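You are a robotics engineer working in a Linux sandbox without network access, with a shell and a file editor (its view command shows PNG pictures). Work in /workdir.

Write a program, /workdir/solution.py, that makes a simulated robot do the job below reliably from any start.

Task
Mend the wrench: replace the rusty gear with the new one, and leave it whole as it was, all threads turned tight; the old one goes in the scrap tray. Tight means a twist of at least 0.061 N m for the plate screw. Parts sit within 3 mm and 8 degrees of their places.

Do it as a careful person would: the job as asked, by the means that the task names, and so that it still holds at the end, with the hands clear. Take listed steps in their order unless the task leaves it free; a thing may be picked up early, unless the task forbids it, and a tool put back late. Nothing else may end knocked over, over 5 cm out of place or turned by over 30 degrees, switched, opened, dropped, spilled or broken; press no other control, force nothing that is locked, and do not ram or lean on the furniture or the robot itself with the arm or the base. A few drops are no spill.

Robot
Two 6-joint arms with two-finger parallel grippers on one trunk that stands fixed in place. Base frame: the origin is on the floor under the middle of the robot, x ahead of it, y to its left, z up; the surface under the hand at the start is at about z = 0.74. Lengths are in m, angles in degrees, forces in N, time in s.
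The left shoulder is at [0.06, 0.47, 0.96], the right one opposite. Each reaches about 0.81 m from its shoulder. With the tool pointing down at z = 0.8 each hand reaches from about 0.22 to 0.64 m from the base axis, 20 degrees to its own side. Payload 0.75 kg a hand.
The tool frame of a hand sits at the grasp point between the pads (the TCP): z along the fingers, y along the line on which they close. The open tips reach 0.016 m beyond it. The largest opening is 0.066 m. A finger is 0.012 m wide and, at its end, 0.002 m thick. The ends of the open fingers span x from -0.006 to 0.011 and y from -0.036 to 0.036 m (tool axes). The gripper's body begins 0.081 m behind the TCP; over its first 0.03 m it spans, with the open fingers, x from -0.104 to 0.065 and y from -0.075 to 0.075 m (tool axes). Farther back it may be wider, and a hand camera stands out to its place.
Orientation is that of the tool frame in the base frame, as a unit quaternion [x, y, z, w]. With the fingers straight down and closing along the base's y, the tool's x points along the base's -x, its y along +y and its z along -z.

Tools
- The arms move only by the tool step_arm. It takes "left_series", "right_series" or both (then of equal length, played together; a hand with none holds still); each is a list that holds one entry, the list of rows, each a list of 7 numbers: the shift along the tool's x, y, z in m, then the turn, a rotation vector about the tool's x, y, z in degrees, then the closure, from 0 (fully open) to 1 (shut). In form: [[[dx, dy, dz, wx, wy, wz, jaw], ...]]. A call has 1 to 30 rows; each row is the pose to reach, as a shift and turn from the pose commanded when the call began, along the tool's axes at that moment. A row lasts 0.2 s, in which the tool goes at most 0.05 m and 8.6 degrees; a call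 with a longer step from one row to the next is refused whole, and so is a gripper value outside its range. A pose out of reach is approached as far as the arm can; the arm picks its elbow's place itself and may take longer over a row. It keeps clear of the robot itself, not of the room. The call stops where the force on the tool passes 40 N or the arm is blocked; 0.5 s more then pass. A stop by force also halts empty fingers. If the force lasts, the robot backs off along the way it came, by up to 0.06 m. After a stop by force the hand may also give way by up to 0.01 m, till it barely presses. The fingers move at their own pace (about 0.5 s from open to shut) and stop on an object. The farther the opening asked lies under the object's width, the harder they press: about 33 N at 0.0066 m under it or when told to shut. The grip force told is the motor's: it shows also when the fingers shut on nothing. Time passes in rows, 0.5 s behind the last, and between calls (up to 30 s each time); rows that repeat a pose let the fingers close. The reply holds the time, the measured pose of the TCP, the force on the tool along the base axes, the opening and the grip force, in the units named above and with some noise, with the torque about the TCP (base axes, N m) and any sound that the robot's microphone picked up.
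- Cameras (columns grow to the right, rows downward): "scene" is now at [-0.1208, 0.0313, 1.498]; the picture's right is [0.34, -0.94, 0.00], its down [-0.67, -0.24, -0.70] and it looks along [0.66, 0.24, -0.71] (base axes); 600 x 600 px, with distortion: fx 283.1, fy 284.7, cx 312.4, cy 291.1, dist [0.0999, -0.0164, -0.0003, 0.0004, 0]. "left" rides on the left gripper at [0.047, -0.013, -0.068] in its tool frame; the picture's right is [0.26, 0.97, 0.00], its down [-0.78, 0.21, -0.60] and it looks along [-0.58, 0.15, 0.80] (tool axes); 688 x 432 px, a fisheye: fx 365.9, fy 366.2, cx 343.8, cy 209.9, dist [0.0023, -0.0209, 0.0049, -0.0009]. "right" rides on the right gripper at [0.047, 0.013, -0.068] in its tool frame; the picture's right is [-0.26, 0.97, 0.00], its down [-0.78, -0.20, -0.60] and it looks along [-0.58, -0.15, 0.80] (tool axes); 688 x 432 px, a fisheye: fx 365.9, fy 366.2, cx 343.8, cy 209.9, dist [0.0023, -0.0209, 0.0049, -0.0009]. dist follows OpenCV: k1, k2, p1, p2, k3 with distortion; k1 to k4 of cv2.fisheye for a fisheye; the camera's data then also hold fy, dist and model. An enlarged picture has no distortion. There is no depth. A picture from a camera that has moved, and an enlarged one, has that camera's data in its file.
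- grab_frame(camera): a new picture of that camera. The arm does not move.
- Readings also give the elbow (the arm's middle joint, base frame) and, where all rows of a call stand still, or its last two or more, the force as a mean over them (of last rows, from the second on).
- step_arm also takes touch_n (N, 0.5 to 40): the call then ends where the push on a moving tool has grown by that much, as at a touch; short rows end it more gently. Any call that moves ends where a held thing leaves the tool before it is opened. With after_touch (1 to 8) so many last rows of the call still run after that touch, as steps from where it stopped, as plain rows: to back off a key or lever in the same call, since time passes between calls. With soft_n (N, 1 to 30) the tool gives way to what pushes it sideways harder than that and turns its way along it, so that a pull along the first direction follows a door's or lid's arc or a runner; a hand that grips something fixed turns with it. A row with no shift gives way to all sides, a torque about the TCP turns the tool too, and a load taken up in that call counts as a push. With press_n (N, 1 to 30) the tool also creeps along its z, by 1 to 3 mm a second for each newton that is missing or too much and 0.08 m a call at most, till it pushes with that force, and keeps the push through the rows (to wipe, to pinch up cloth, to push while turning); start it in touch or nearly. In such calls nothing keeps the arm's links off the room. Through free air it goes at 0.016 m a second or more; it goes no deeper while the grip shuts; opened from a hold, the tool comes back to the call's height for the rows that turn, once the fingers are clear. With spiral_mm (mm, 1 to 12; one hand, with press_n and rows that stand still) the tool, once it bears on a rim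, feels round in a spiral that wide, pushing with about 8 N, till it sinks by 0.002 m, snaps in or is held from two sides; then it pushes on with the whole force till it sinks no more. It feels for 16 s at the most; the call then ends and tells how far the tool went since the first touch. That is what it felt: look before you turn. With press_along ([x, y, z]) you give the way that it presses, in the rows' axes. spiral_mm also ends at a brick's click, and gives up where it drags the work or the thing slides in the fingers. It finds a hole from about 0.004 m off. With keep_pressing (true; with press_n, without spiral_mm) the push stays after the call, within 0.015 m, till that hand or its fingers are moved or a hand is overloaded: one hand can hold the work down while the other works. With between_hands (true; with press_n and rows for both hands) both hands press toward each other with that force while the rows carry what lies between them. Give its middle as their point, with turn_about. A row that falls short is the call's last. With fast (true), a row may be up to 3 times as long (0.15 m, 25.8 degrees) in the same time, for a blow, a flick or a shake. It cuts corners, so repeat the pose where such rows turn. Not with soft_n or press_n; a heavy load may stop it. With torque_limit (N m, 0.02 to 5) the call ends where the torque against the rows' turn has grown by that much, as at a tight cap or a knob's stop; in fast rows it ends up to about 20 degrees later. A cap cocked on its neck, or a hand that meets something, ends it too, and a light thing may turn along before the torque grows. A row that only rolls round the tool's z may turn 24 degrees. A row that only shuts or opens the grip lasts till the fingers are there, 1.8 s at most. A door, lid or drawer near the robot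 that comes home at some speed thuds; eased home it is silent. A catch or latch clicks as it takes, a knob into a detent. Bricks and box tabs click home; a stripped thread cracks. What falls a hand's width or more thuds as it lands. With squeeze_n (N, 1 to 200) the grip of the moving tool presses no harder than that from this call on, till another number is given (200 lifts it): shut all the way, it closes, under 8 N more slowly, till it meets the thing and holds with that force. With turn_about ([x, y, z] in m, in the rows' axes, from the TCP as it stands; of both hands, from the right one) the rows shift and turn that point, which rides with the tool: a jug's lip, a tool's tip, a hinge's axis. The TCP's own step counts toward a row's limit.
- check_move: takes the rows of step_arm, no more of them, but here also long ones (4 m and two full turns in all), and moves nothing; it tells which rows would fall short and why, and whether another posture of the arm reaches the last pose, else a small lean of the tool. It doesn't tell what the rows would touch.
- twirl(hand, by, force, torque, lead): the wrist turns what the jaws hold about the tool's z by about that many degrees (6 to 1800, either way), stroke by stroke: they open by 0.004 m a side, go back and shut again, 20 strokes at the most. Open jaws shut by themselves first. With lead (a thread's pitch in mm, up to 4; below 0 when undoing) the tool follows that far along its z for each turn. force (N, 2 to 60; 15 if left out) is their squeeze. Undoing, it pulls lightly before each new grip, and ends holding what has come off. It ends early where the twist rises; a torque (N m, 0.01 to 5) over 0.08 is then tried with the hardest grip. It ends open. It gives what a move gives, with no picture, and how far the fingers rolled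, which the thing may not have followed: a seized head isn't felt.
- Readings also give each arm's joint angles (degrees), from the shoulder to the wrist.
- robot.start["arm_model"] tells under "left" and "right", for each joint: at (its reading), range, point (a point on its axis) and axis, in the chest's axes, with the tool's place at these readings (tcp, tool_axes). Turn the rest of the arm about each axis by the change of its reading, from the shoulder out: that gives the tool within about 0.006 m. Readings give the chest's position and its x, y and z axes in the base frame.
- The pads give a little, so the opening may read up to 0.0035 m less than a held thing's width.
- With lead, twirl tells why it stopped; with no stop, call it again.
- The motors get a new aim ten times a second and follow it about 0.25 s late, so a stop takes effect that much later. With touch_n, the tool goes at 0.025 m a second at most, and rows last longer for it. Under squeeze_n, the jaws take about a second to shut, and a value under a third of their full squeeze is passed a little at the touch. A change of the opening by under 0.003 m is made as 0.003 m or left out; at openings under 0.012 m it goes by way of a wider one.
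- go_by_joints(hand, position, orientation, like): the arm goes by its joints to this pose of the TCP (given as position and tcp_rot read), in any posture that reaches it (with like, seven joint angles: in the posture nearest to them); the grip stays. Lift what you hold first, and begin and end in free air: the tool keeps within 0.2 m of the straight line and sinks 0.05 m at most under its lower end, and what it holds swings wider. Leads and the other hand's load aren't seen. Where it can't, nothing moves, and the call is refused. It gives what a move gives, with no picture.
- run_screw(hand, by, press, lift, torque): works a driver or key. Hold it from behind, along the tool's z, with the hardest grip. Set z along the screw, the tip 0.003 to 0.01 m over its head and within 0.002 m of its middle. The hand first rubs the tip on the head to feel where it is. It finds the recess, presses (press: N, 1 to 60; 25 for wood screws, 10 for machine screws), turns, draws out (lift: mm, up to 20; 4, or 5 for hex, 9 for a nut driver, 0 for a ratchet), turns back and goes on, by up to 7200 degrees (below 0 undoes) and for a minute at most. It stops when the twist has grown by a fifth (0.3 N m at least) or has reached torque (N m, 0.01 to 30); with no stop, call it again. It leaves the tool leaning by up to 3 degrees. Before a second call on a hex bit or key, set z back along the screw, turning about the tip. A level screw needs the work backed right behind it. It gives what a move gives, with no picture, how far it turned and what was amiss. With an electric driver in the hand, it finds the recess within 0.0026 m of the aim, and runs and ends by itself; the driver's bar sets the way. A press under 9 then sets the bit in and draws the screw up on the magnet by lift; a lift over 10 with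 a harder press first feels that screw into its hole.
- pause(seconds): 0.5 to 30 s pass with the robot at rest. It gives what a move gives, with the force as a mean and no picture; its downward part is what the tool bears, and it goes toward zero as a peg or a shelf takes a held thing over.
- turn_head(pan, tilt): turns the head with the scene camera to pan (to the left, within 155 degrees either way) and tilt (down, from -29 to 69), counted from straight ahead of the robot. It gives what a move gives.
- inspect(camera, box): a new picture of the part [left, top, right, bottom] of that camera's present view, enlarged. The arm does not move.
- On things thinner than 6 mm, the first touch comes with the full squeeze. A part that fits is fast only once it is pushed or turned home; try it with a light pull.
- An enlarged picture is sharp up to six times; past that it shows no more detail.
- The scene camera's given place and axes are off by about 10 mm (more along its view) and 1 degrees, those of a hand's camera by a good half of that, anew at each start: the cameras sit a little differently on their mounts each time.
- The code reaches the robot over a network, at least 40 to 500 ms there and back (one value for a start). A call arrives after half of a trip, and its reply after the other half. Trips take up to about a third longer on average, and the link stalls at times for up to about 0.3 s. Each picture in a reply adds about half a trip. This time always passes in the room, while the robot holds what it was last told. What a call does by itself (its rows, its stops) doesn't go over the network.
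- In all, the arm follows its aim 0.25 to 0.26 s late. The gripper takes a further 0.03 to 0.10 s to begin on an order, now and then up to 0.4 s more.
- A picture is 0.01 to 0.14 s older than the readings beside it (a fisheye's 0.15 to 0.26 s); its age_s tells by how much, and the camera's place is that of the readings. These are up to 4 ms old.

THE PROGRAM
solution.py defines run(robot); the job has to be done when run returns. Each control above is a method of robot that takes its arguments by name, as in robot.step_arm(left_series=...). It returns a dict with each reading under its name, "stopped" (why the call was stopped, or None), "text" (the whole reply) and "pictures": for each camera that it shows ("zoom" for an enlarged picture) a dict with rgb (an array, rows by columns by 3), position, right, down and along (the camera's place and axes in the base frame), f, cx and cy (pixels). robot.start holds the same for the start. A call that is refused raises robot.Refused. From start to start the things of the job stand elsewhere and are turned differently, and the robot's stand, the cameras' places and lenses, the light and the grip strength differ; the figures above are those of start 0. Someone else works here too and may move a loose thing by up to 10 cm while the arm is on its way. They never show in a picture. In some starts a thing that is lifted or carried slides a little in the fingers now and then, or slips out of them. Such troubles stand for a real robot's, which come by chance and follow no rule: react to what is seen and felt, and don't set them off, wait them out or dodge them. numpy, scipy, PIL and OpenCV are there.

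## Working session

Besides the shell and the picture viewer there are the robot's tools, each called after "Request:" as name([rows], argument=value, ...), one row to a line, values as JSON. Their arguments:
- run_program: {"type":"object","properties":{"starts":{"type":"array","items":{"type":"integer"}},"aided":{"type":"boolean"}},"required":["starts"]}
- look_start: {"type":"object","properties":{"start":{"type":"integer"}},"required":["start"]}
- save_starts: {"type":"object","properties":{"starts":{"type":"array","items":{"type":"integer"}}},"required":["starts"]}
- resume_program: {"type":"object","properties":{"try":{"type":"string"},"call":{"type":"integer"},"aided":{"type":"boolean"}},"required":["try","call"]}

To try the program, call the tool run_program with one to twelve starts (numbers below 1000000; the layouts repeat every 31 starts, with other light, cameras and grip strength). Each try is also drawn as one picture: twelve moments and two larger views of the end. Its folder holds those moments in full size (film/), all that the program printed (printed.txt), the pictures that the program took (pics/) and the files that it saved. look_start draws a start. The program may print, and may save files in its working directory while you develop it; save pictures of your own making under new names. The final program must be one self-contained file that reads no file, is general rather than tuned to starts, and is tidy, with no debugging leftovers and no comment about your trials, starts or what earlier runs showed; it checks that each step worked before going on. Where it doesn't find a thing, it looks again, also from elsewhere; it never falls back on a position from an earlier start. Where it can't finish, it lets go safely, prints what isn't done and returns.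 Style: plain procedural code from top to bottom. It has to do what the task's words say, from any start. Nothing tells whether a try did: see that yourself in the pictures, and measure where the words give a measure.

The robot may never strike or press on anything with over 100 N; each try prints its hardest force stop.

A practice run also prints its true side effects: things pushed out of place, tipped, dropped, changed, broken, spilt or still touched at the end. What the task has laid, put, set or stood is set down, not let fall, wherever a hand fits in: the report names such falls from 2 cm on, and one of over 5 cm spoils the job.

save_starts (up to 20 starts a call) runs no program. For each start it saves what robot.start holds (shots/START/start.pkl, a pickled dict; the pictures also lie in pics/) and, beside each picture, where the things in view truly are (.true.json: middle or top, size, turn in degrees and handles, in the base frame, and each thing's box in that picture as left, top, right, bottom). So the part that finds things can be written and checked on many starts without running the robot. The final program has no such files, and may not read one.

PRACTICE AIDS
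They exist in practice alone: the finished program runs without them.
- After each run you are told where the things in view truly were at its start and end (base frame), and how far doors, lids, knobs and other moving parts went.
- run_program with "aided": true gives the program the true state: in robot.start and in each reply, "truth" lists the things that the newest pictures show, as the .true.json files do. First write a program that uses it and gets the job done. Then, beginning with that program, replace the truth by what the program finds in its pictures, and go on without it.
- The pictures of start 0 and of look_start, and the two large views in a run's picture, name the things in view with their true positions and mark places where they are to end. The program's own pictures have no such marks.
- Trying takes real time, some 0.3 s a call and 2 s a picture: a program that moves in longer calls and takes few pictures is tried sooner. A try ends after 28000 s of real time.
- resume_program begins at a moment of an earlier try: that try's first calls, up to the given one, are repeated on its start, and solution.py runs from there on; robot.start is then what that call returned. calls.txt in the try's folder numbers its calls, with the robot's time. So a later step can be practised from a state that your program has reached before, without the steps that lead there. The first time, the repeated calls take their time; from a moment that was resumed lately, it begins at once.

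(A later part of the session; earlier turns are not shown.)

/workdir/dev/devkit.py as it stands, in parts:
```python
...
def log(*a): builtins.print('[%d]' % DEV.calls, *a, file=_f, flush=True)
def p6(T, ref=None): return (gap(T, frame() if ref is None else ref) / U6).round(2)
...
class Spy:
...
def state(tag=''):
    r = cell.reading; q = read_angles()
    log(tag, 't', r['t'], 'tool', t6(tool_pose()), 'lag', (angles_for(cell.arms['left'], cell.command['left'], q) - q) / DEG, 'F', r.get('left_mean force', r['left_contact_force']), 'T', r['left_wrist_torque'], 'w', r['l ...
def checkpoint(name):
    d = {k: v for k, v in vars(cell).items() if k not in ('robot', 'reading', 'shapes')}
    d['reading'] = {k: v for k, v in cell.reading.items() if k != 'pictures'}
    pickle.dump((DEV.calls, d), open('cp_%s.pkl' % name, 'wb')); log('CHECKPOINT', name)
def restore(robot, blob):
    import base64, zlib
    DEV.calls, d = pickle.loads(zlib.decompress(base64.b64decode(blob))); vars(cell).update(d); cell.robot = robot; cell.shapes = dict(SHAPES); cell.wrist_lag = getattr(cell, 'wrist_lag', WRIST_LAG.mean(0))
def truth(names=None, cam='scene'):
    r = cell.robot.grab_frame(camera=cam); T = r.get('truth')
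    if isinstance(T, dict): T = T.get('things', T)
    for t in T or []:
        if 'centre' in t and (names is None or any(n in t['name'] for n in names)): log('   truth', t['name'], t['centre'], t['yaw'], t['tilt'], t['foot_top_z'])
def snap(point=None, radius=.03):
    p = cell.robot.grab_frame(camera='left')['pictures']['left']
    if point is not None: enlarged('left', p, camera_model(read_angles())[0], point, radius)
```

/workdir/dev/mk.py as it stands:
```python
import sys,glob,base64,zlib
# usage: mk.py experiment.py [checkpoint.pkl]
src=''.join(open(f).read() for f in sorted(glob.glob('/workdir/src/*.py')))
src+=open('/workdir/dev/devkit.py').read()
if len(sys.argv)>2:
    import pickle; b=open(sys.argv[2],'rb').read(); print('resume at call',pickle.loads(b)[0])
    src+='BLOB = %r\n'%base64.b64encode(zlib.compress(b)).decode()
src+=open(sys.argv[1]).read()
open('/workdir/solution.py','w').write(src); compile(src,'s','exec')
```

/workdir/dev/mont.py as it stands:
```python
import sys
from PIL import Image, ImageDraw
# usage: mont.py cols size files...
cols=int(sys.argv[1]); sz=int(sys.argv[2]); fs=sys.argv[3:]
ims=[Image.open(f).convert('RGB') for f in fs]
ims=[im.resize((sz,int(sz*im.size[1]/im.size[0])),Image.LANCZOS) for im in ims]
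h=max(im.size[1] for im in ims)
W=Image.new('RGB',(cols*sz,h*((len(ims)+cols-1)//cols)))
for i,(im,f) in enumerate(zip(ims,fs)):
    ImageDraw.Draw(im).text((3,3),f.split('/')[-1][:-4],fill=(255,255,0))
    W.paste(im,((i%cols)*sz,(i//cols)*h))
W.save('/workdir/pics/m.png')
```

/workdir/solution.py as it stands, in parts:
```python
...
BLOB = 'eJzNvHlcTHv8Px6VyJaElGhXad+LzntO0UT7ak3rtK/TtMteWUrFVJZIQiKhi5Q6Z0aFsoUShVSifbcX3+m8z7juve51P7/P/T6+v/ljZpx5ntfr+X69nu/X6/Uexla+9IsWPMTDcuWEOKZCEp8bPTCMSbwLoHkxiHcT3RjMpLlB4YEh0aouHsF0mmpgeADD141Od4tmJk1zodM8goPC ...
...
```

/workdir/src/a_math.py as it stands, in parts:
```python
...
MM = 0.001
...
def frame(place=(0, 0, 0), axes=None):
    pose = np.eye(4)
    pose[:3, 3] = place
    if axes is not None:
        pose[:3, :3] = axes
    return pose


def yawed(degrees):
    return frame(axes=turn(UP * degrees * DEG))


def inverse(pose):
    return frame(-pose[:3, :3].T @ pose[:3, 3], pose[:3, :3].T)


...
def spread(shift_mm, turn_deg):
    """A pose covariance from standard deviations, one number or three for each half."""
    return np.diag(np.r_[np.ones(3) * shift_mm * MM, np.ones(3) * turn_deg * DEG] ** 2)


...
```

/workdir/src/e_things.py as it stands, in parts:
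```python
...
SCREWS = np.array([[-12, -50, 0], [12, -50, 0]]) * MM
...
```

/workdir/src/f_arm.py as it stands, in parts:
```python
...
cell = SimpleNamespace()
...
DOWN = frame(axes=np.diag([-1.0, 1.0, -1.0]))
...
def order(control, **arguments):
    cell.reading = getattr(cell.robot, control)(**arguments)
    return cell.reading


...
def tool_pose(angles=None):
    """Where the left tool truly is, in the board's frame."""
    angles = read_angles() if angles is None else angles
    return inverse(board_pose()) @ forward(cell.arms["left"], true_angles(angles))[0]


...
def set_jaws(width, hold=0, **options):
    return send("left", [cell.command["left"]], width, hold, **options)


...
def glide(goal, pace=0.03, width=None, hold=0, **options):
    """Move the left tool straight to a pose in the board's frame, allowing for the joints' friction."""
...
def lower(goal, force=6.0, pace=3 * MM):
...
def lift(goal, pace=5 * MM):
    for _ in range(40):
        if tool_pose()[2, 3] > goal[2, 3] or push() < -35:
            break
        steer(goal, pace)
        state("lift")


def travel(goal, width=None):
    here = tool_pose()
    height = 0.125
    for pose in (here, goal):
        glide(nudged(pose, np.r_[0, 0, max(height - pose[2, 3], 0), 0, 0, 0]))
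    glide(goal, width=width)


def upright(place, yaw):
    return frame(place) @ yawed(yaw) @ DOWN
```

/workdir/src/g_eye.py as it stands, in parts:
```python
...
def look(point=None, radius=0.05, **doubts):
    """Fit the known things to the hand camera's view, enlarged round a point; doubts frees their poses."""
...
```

View /workdir/pics/m.png

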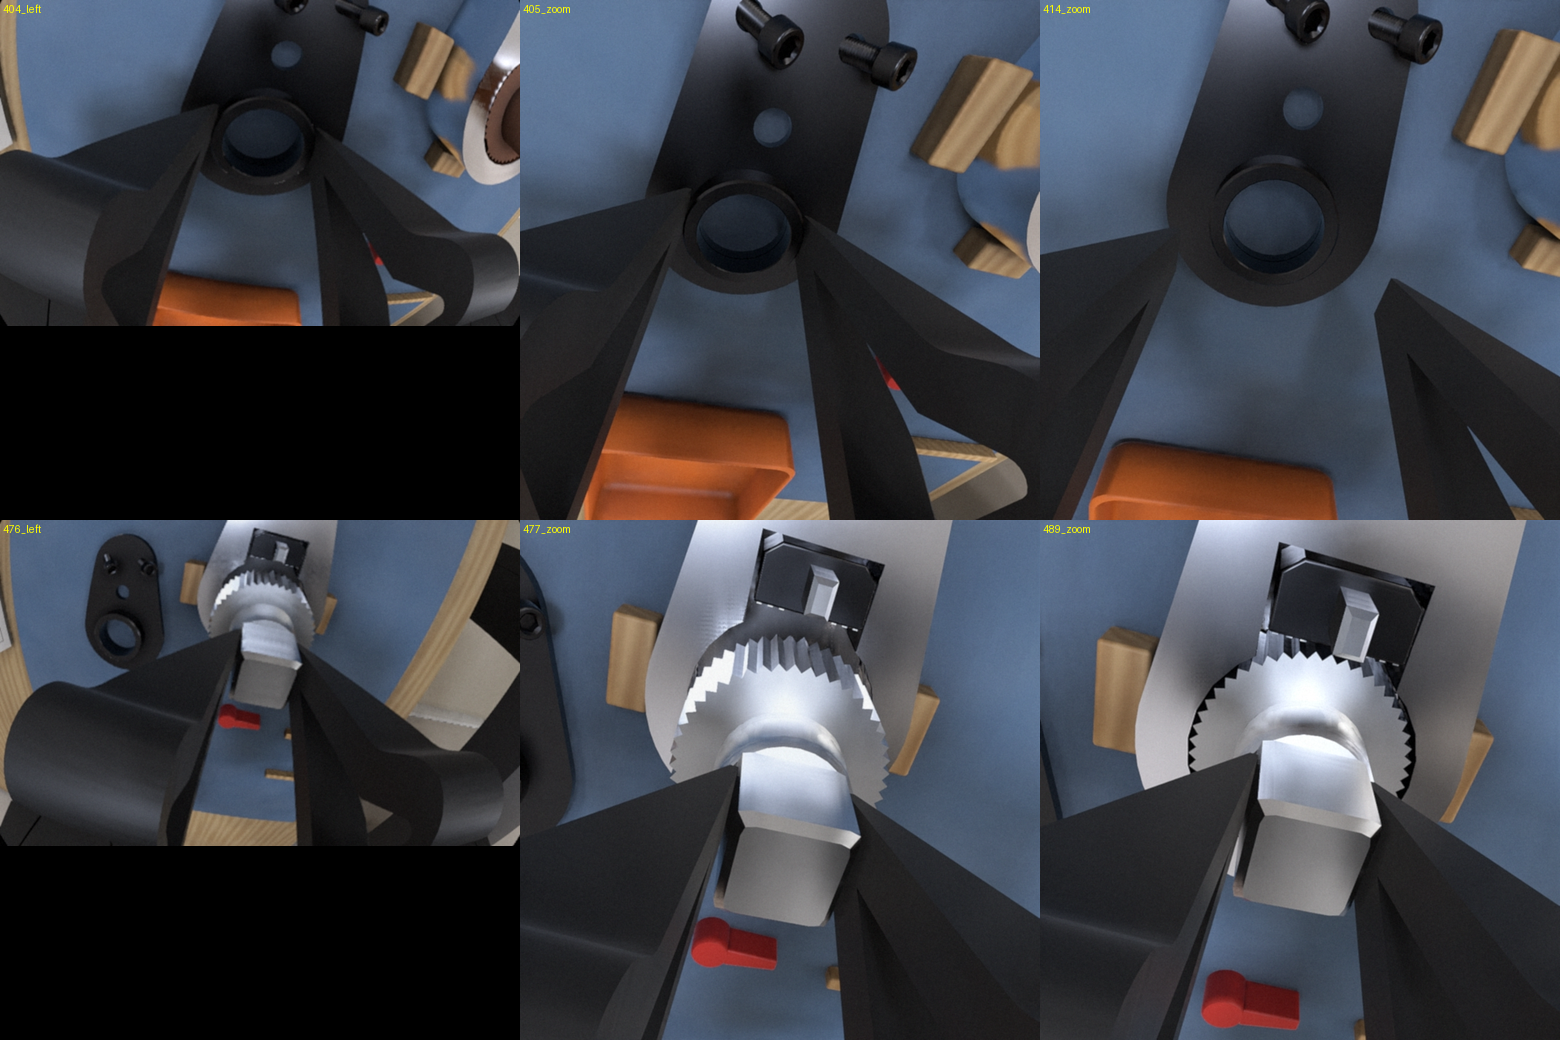

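```bash
cd /workdir && cat runs/012_start3/log.txt | grep -v "0.427\|0.426" | sed -e 's/lag \[[^]]*\]//' | cut -c1-190 | head -90; cat runs/012_start3/printed.txt | head
```

```text
[133]  t 192.7 tool [-12.2  -49.71  52.15   0.47   0.11 109.93]  F [0.83, -0.87, 2.67] T [0.08, 0.04, -0.1] w 0.0063 29.1
[135] do t 199.8 tool [-12.14 -49.69  51.47   0.49  -0.19 150.53]  F [-2.52, 3.18, 0.48] T [0.14, 0.05, 0.09] w 0.0063 30.2
[138] back t 206.4 tool [-11.9  -50.81  50.97   0.08   0.21 109.78]  F [2.25, -3.02, 0.36] T [0.09, 0.06, -0.11] w 0.0153 0.0
[139]    truth plate screw [0.402, 0.039, 0.782] -119.0 0 [0.773, 0.79]
[141] do t 212.4 tool [-11.24 -50.16  50.54   0.18   0.18 150.76]  F [-6.37, 7.84, 0.02] T [-0.2, -0.18, 0.07] w 0.0063 29.8
[144] back t 219.6 tool [-11.48 -50.51  50.56   0.1    0.22 109.94]  F [0.38, 0.31, 1.38] T [0.09, 0.07, -0.08] w 0.0153 0.0
[145]    truth plate screw [0.402, 0.039, 0.781] -62.0 0 [0.773, 0.79]
[147] do t 225.6 tool [-11.26 -50.13  49.87   0.27   0.05 150.75]  F [-1.93, 2.77, 0.35] T [0.06, 0.13, 0.1] w 0.0066 29.7
[150] back t 233.0 tool [-11.97 -48.87  48.83   0.51  -0.05 109.71]  F [-4.4, 6.29, 0.32] T [-0.05, -0.04, -0.1] w 0.0147 0.0
[151]    truth plate screw [0.403, 0.039, 0.781] -15.0 0 [0.772, 0.789]
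[153] do t 236.4 tool [-12.26 -49.07  48.83   0.52   0.04 100.81]  F [-5.08, 5.94, 0.55] T [-0.05, 0.0, 0.09] w 0.0072 29.9
[154] do t 238.1 tool [-12.13 -49.09  48.84   0.46   0.01  90.8 ]  F [-3.86, 4.99, 0.23] T [-0.04, -0.02, 0.1] w 0.0072 29.7
[155]    truth plate screw [0.403, 0.039, 0.781] -34.0 0 [0.772, 0.789]
[156] do t 240.3 tool [-12.07 -49.04  48.85   0.42  -0.04  80.44]  F [0.72, -0.48, 1.52] T [0.17, 0.12, 0.08] w 0.0072 29.9
[157] do t 241.9 tool [-12.05 -49.07  48.86   0.42   0.03  70.77]  F [-4.35, 5.77, 1.2] T [-0.05, 0.02, 0.12] w 0.0072 30.2
[158]    truth plate screw [0.403, 0.039, 0.781] -54.0 0 [0.772, 0.789]
[159] do t 244.1 tool [-12.03 -49.11  48.87   0.39   0.07  60.93]  F [0.28, -0.07, -0.02] T [0.1, 0.12, 0.12] w 0.0072 29.9
[160] do t 245.8 tool [-11.96 -49.05  48.87   0.39   0.08  50.57]  F [-5.75, 8.3, 0.44] T [-0.11, -0.11, 0.11] w 0.0072 30.3
[161]    truth plate screw [0.403, 0.039, 0.78] -74.0 0 [0.772, 0.789]
[162] do t 247.9 tool [-11.74 -49.18  48.79   0.31   0.06  40.76]  F [1.88, -2.45, 3.49] T [0.22, 0.08, 0.13] w 0.0072 29.7
[163] do t 249.6 tool [-11.72 -49.29  48.81   0.26   0.1   30.47]  F [-0.76, 1.13, 1.96] T [0.14, 0.12, 0.16] w 0.0072 29.9
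[164]    truth plate screw [0.403, 0.039, 0.78] -92.0 0 [0.772, 0.789]
[165] do t 251.8 tool [-11.96 -49.27  48.83   0.26   0.24  20.6 ]  F [-6.96, 9.29, 0.24] T [-0.13, -0.13, 0.09] w 0.0072 30.0
[166] do t 253.5 tool [-11.77 -49.35  48.85   0.22   0.22  10.9 ]  F [-0.55, 0.73, 1.05] T [0.09, 0.1, 0.14] w 0.0072 29.6
[167]    truth plate screw [0.403, 0.039, 0.78] -92.0 0 [0.772, 0.789]
[168] do t 255.6 tool [-11.65 -49.36  48.84   0.2    0.17   0.68]  F [-0.82, 1.39, 0.33] T [0.0, 0.12, 0.16] w 0.0069 29.9
[169] do t 257.3 tool [-12.03 -49.41  48.88   0.21   0.3   -9.15]  F [-3.28, 4.93, 0.13] T [-0.09, -0.03, 0.16] w 0.0069 30.0
[170]    truth plate screw [0.403, 0.039, 0.78] -94.0 0 [0.772, 0.789]
[171] do t 259.5 tool [-11.66 -49.53  48.89   0.12   0.23 -19.17]  F [0.57, -1.24, 0.71] T [0.06, 0.12, 0.16] w 0.0072 30.1
[172] do t 261.1 tool [-11.24 -49.85  48.88   0.05   0.07 -29.13]  F [4.03, -5.25, 0.81] T [0.06, 0.09, 0.16] w 0.0072 30.8
[173]    truth plate screw [0.403, 0.039, 0.78] -95.0 0 [0.772, 0.789]
[174] do t 263.4 tool [-11.78 -49.61  48.89   0.06   0.28 -39.27]  F [-0.65, -0.14, 0.18] T [0.06, 0.13, 0.16] w 0.0072 29.9
[175] do t 265.0 tool [-11.79 -49.73  48.9   -0.01   0.28 -49.23]  F [-0.34, -0.19, 0.69] T [0.01, 0.07, 0.17] w 0.0072 29.9
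[176]    truth plate screw [0.403, 0.039, 0.78] -96.0 0 [0.772, 0.789]
[177] do t 268.4 tool [-11.68 -49.72  49.46   0.39   0.01 150.75]  F [0.33, -0.5, 3.76] T [0.15, 0.14, 0.26] w 0.0069 30.6
[178]    truth plate screw [0.403, 0.039, 0.78] -104.0 0 [0.772, 0.789]
[181] undo t 271.6 tool [-11.7  -49.68  49.46   0.31  -0.08 154.18]  F [-1.1, 2.31, 3.32] T [-0.1, 0.05, -0.05] w 0.0066 30.4
[182] undo t 273.3 tool [-11.47 -49.79  49.34   0.13  -0.04 158.07]  F [6.85, -8.11, 4.41] T [0.13, 0.18, 0.01] w 0.0066 30.0
[183] undo t 274.9 tool [-11.51 -49.77  49.45   0.11  -0.14 161.97]  F [-4.44, 6.17, 1.1] T [-0.11, -0.18, -0.08] w 0.0063 30.3
[184] undo t 276.6 tool [-11.35 -49.71  49.55   0.1   -0.16 165.73]  F [-0.06, 1.69, 2.4] T [-0.22, -0.12, -0.14] w 0.0063 29.6
[185] undo t 278.3 tool [-11.16 -49.71  49.57   0.1   -0.1  169.56]  F [-0.1, 1.47, 2.12] T [-0.17, -0.15, -0.18] w 0.0063 29.9
[186] undo t 279.9 tool [-11.24 -49.73  49.46   0.19  -0.17 173.68]  F [-2.35, 4.25, 1.58] T [-0.15, -0.05, -0.2] w 0.0063 29.7
[187]    truth plate screw [0.403, 0.039, 0.78] -101.0 0 [0.772, 0.789]
[188] undo t 284.5 tool [-11.69 -50.69  49.96   0.07   0.11 109.9 ]  F [2.09, -1.91, 2.18] T [0.16, 0.07, -0.09] w 0.0063 30.5
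[189]    truth plate screw [0.403, 0.039, 0.781] -162.0 0 [0.773, 0.79]
[191] back t 291.2 tool [-12.1  -50.02  50.26   0.38  -0.07 150.86]  F [-5.9, 7.4, 0.7] T [-0.05, -0.11, 0.07] w 0.0153 0.0
[193] undo t 296.4 tool [-12.09 -49.24  50.75   0.53   0.08 109.37]  F [-5.4, 6.8, 4.2] T [0.06, 0.05, -0.11] w 0.0063 30.1
[194]    truth plate screw [0.403, 0.038, 0.782] 142.0 0 [0.773, 0.79]
[196] back t 302.9 tool [-10.95 -50.44  50.16   0.05   0.22 151.03]  F [1.8, -1.7, 0.8] T [-0.04, 0.04, 0.08] w 0.0153 0.0
[198] undo t 308.0 tool [-11.62 -50.98  50.78   0.07   0.16 109.37]  F [3.3, -3.1, 3.2] T [0.1, 0.17, -0.11] w 0.0072 30.0
[199]    truth plate screw [0.403, 0.038, 0.782] 97.0 0 [0.774, 0.791]
[201] back t 314.1 tool [-11.9  -51.1   50.78   0.28   0.24 151.  ]  F [-3.5, 3.6, 0.5] T [-0.09, -0.04, 0.09] w 0.0153 0.0
[203] undo t 319.2 tool [-11.98 -51.29  51.09  -0.02   0.18 109.34]  F [3.4, -2.6, 2.6] T [0.06, 0.19, -0.06] w 0.0072 29.8
[204]    truth plate screw [0.403, 0.038, 0.783] 56.0 0 [0.775, 0.792]
[206] back t 325.4 tool [-11.58 -51.18  51.17  -0.11   0.13 150.55]  F [2.5, -3.1, 1.2] T [0.06, 0.1, 0.06] w 0.0153 0.0
[208] undo t 330.7 tool [-11.8  -51.1   52.15   0.02   0.17 109.44]  F [0.3, 0.0, 2.5] T [0.07, 0.13, -0.08] w 0.0066 30.5
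[209]    truth plate screw [0.403, 0.038, 0.784] 16.0 0 [0.775, 0.792]
[211] back t 336.7 tool [-11.91 -51.05  50.58  -0.01   0.12 150.98]  F [-3.0, 2.8, 2.2] T [-0.09, -0.05, 0.09] w 0.0147 0.1
[213] undo t 341.8 tool [-12.38 -50.34  51.16   0.39   0.04 109.22]  F [-1.7, 1.8, 3.1] T [0.14, 0.09, -0.03] w 0.0069 29.6
[214]    truth plate screw [0.403, 0.038, 0.785] -33.0 0 [0.776, 0.793]
[216] back t 347.8 tool [-11.79 -50.39  50.06   0.17  -0.03 150.95]  F [-2.7, 2.8, 1.1] T [0.04, -0.05, 0.04] w 0.015 0.0
[218] undo t 352.9 tool [-12.01 -50.82  50.76   0.18   0.19 109.55]  F [-2.2, 1.6, 1.5] T [0.08, 0.04, -0.06] w 0.0072 30.4
[219]    truth plate screw [0.403, 0.038, 0.785] -77.0 0 [0.777, 0.794]
[221] back t 358.5 tool [-11.66 -51.12  50.26   0.03   0.24 150.96]  F [3.2, -4.0, 0.2] T [0.02, 0.1, 0.09] w 0.0153 0.1
[223] undo t 363.6 tool [-12.03 -51.55  50.95  -0.02   0.12 109.41]  F [1.9, -2.2, 1.3] T [0.09, 0.05, -0.1] w 0.0072 30.0
[224]    truth plate screw [0.403, 0.038, 0.786] -122.0 0 [0.778, 0.795]
[226] back t 370.1 tool [-12.07 -51.2   49.78   0.06   0.22 150.99]  F [4.1, -4.4, 0.9] T [0.02, 0.08, 0.07] w 0.0153 0.2
[228] undo t 375.2 tool [-12.27 -51.02  49.96   0.08   0.1  109.38]  F [1.5, -1.2, 1.2] T [0.06, 0.05, -0.1] w 0.0069 29.8
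[229]    truth plate screw [0.402, 0.038, 0.786] -167.0 1 [0.777, 0.794]
[231] back t 381.1 tool [-12.68 -51.    49.97   0.33   0.15 150.64]  F [0.5, -0.8, 0.7] T [0.13, 0.03, 0.06] w 0.015 0.0
[233] undo t 386.2 tool [-12.29 -51.17  49.97   0.05   0.18 109.34]  F [1.2, -0.8, 0.9] T [0.01, 0.1, -0.1] w 0.0072 29.7
[234]    truth plate screw [0.403, 0.037, 0.785] 160.0 1 [0.777, 0.794]
[236] back t 391.8 tool [-12.27 -51.01  49.97   0.11   0.11 150.66]  F [1.1, -2.5, 1.9] T [0.14, 0.0, 0.09] w 0.015 0.0
[238] undo t 397.1 tool [-12.47 -50.82  50.06   0.2    0.15 109.84]  F [-1.4, 1.0, 0.6] T [0.04, 0.03, -0.06] w 0.0072 30.1
[239]    truth plate screw [0.402, 0.038, 0.786] 111.0 0 [0.777, 0.794]
[241] back t 402.8 tool [-11.67 -50.6   50.05   0.02  -0.05 150.98]  F [1.1, -0.8, 0.5] T [0.0, 0.12, 0.11] w 0.0153 0.0
[243] undo t 407.8 tool [-12.17 -51.52  50.07  -0.05   0.18 109.33]  F [2.7, -3.1, 0.6] T [0.11, 0.09, -0.09] w 0.0069 30.2
[244]    truth plate screw [0.403, 0.037, 0.785] 69.0 0 [0.777, 0.794]
[246] back t 414.4 tool [-12.79 -50.55  49.56   0.35   0.01 150.78]  F [-6.3, 6.1, 0.8] T [-0.07, 0.01, 0.1] w 0.015 0.1
[248] undo t 419.5 tool [-12.67 -49.87  49.55   0.4    0.03 109.4 ]  F [-1.5, 3.1, 2.0] T [0.08, 0.08, -0.1] w 0.0069 30.2
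[249]    truth plate screw [0.403, 0.038, 0.785] 28.0 0 [0.777, 0.794]
[251] back t 425.5 tool [-12.35 -49.85  49.45   0.36  -0.12 150.85]  F [-0.1, -0.6, 1.1] T [-0.03, 0.05, 0.11] w 0.015 0.1
[253] undo t 430.6 tool [-12.48 -50.23  49.86   0.34   0.06 109.35]  F [-3.6, 5.2, 0.5] T [-0.08, 0.01, -0.08] w 0.0072 29.5
[254]    truth plate screw [0.403, 0.037, 0.786] -13.0 0 [0.777, 0.794]
[259] CHECKPOINT tw
```

```bash
cd /workdir && cat runs/011_start3/log.txt | grep -v "0.427\|0.426" | sed -e 's/lag \[[^]]*\]//' | cut -c1-190 | head -32; python3 dev/mont.py 2 760 runs/003_start0/pics/00{6,7}_zoom.png
```

```text
[94]  t 127.9 tool [-12.59 -47.04  47.8    0.55  -0.18  90.17]  F [-5.4, 7.8, 2.4] T [-0.12, -0.12, -0.03] w 0.0198 0.3
[95]  t 130.0 tool [-12.48 -47.1   49.04   0.68  -0.09  90.2 ]  F [-6.1, 8.7, -0.8] T [-0.06, -0.15, -0.06] w 0.0195 0.1
[96] shut t 131.6 tool [-12.45 -47.5   49.85   0.68  -0.08  90.19]  F [-7.78, 10.75, 0.28] T [-0.13, -0.11, -0.04] w 0.0069 30.2
[99] back t 135.5 tool [-12.04 -48.24  51.06   0.31   0.35   0.83]  F [-4.01, 5.72, 0.23] T [-0.1, -0.04, 0.13] w 0.015 0.0
[100] shut t 137.2 tool [-12.08 -49.33  51.28   0.12   0.28   0.66]  F [-4.02, 5.4, 0.16] T [-0.08, -0.07, 0.06] w 0.0063 30.3
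[103] undo 0.5 t 139.9 tool [-12.08 -49.33  51.28   0.12   0.28   0.66]  F [-4.25, 5.45, 0.11] T [-0.04, -0.11, 0.04] w 0.0063 29.8
[104] undo 0.5 t 141.5 tool [-12.08 -49.36  51.26   0.21   0.29   1.06]  F [-7.88, 10.25, 0.15] T [-0.21, -0.08, -0.13] w 0.0063 30.2
[105] undo 0.5 t 143.2 tool [-12.06 -49.35  51.26   0.2    0.3    1.34]  F [0.0, 1.13, 0.32] T [0.09, 0.09, -0.12] w 0.0063 29.7
[106] undo 0.5 t 144.8 tool [-12.06 -49.35  51.26   0.2    0.31   1.56]  F [4.66, -5.15, 1.89] T [0.12, 0.11, -0.15] w 0.0063 30.2
[107] undo 0.5 t 146.5 tool [-12.07 -49.36  51.26   0.21   0.29   2.19]  F [-0.13, 0.46, 0.95] T [0.03, 0.03, -0.12] w 0.0063 29.6
[108] undo 0.5 t 148.2 tool [-12.05 -49.37  51.26   0.23   0.26   2.98]  F [0.04, 0.9, 0.88] T [0.0, 0.0, -0.14] w 0.0063 29.2
[109] undo 1.0 t 149.8 tool [-12.06 -49.37  51.26   0.23   0.26   3.67]  F [0.03, 1.03, 0.42] T [0.04, -0.02, -0.11] w 0.0063 30.0
[110] undo 1.0 t 151.5 tool [-12.05 -49.36  51.26   0.23   0.27   5.01]  F [0.02, 1.35, 0.78] T [0.04, -0.01, -0.15] w 0.0063 29.7
[111] undo 2.0 t 153.2 tool [-12.07 -49.36  51.25   0.24   0.26   6.77]  F [-0.06, 1.45, 1.34] T [0.02, -0.01, -0.12] w 0.0063 29.8
[112] undo 3.0 t 154.8 tool [-12.07 -49.35  51.25   0.24   0.27   9.61]  F [-0.91, 2.05, 0.8] T [-0.04, -0.02, -0.13] w 0.0063 29.8
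[113] undo 10.0 t 156.5 tool [-12.06 -49.37  51.24   0.26   0.24  19.9 ]  F [-2.87, 4.58, 1.34] T [-0.04, -0.03, -0.14] w 0.0063 29.6
[114] undo 20.0 t 158.2 tool [-12.07 -49.26  51.31   0.32   0.23  40.03]  F [-4.56, 6.82, -0.17] T [-0.06, -0.03, -0.09] w 0.0063 29.8
[115] undo 70.0 t 160.2 tool [-12.37 -49.15  51.36   0.56   0.02 109.93]  F [-4.76, 6.3, 0.52] T [-0.14, -0.1, -0.11] w 0.0063 29.3
[118]    truth plate screw [0.402, 0.039, 0.781] 19.0 0 [0.772, 0.789]
[119] back t 166.7 tool [-11.49 -50.11  51.66   0.28   0.07 150.9 ]  F [0.55, -0.24, 0.76] T [-0.04, -0.01, 0.09] w 0.0153 0.1
[120] undo t 171.2 tool [-11.89 -50.83  51.97   0.1    0.14 109.63]  F [1.01, -0.97, -0.08] T [0.03, 0.1, -0.07] w 0.0063 29.9
[123]    truth plate screw [0.402, 0.039, 0.781] -41.0 0 [0.773, 0.79]
[124] back t 177.4 tool [-12.84 -49.99  51.46   0.62  -0.13 150.52]  F [-4.13, 4.84, 0.99] T [-0.07, -0.13, 0.08] w 0.015 0.0
[125] undo t 181.8 tool [-12.39 -49.74  52.06   0.39   0.05 109.5 ]  F [-2.65, 5.14, -0.1] T [0.05, 0.09, -0.08] w 0.0063 29.9
[128]    truth plate screw [0.402, 0.039, 0.782] -99.0 0 [0.774, 0.791]
[129] back t 188.3 tool [-12.31 -49.33  51.65   0.51  -0.27 150.85]  F [-4.3, 5.69, 0.33] T [-0.12, -0.04, 0.07] w 0.0153 0.0
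[130] undo t 192.7 tool [-12.2  -49.71  52.15   0.47   0.11 109.93]  F [0.83, -0.87, 2.67] T [0.08, 0.04, -0.1] w 0.0063 29.1
[133]    truth plate screw [0.402, 0.039, 0.783] -159.0 0 [0.774, 0.791]
[133] CHECKPOINT tw
```

View /workdir/pics/m.png

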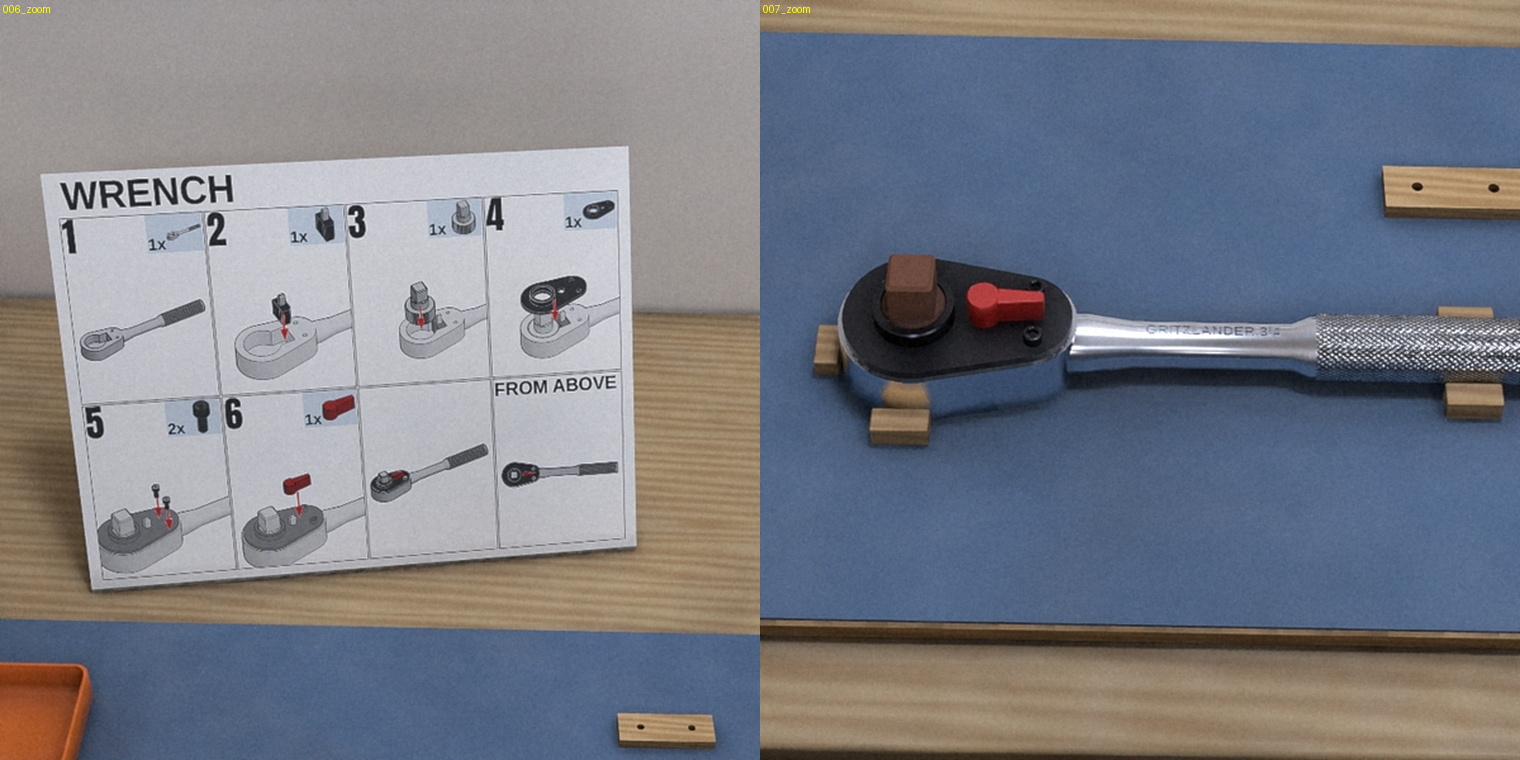

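```bash
cd /workdir && cat > dev/x9.py <<'EOF'
def stroke(by, back=True):
    rows=[]
    j=1-.015/.066
    if back:
        rows+=[[0,0,0,0,0,float(t),j] for t in np.linspace(0,-by,15)]
        rows+=[[0,0,0,0,0,float(t),1.] for t in np.linspace(-by,0,15)]
    else:
        rows+=[[0,0,0,0,0,float(t),1.] for t in np.linspace(0,by,15)]
        cell.command['left']=cell.command['left']@yawed(by)
    cell.jaw['left']=1.
    order('step_arm',left_series=[rows]); state('stroke')
def run(robot):
    restore(Spy(robot), BLOB)
    c=np.array([-.0005,.0005,0])
    lift(upright(c+[0,0,.09],90),8*MM)
    P=np.array([-.08,.148,0])
    travel(upright(P+[0,0,.05],90)); state()
    snap(P+[0,-.02,.03],.05)
    lower(upright(P+[0,0,.026],90),force=4); snap(P+[0,-.02,.01],.05)
    set_jaws(.046); state('open'); truth(['plate'],'left')
    cell.poses['plate']=frame(P+[0,0,.008])
    lift(upright(P+[0,0,.06],90),12*MM); r=look(P+[0,-.02,.01],.055,plate=spread([2,2,0],[0,0,2]))
    P=r['plate']['pose'][:3,3]*[1,1,0]; cell.poses['plate']=r['plate']['pose']
    lower(upright(P+[0,0,.029],90)); set_jaws(0,hold=2); state('shut')
    cell.poses['plate']=inverse(tool_pose())@cell.poses['plate']; cell.held=['plate']; log(p6(DOWN@cell.poses['plate']))
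    lift(upright(P+[0,0,.05],90),12*MM); look(P+[0,-.02,.03],.055,plate=spread(1,[1,2,2]))
    travel(upright(c+[0,0,.095],90)); state()
    r=look(c+[0,-.02,.07],.055,plate=spread(1,[1,2,2]),body=spread([1,1,0],[0,0,.3]))
    checkpoint('over')
    off=(upright([0,0,0],90)@cell.poses['plate'])[:3,3]*[0,1,0]
    for z in (70,64,58,54,47):
        lower(upright(c-off+[0,0,z*MM],90),force=5); snap(c+[0,-.025,z*MM-.016],.045)
    set_jaws(.046); state('open'); truth(['plate'],'left')
    cell.held=[]; cell.poses['plate']=frame(c+[0,0,.028])
    lift(upright(c+[0,0,.085],90),12*MM)
    glide(upright(c+SCREWS[0]+[0,0,.085],110),width=.03); snap([0,-.045,.035],.03)
    set_jaws(.016)
    checkpoint('on')
    lower(upright(c+SCREWS[0]+[0,0,.0495],110))
    stroke(320,False); truth(['screw'],'left')
    for i in range(13):
        stroke(320); truth(['screw'],'left')
    snap(SCREWS[0]+[0,0,.035])
    checkpoint('tight')
EOF
python3 dev/mk.py dev/x9.py runs/014_start3/cp_plate.pkl
```

```text
resume at call 329
```

Request:
resume_program(try="014_start3", call=329, aided=true)

```text
start 3: the program ran to its end; ended at 809 s after 109 calls; force stops 0; side effects: mend screw is still touched; picture: runs/016_start3/film.png
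truly, at the start (base frame, m): gear middle [0.324, 0.042, 0.779], turned 132.0 degrees; ratchet cover plate middle [0.415, 0.07, 0.786], turned -90.0 degrees; plate screw middle [0.403, 0.038, 0.78], turned -90.0 degrees; plate screw middle [0.427, 0.038, 0.78], turned -90.0 degrees; red reversing lever middle [0.415, 0.05, 0.791], turned -90.0 degrees; rusty gear middle [0.415, 0.088, 0.785], turned -90.0 degrees; scrap tray top [0.49, 0.303, 0.756], turned -90.0 degrees; wrench body middle [0.415, -0.031, 0.766], turned -90.0 degrees; blue work board middle [0.45, 0.018, 0.767], turned -90.0 degrees; yellow t-handle hex key middle [0.47, -0.277, 0.811], turned -90.0 degrees; scrap tray middle [0.49, 0.303, 0.766], turned -90.0 degrees; wrench leaflet middle [0.747, -0.021, 0.873], turned -84.0 degrees
truly, at the end (base frame, m): ratchet pawl middle [0.415, 0.059, 0.776], turned -90.0 degrees; gear middle [0.324, 0.041, 0.779], turned 132.0 degrees; ratchet cover plate middle [0.415, 0.071, 0.786], turned -91.0 degrees; plate screw middle [0.403, 0.038, 0.78], turned 81.0 degrees; plate screw middle [0.427, 0.038, 0.785], turned -38.0 degrees; red reversing lever middle [0.405, 0.188, 0.758], turned -180.0 degrees; rusty gear middle [0.415, 0.088, 0.785], turned -91.0 degrees; scrap tray top [0.49, 0.302, 0.756], turned -90.0 degrees; wrench body middle [0.415, -0.031, 0.766], turned -90.0 degrees; blue work board middle [0.45, 0.017, 0.767], turned -90.0 degrees; scrap tray middle [0.49, 0.302, 0.766], turned -90.0 degrees; yellow t-handle hex key middle [0.47, -0.278, 0.811], turned -90.0 degrees; wrench leaflet middle [0.747, -0.021, 0.873], turned -84.0 degrees
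```

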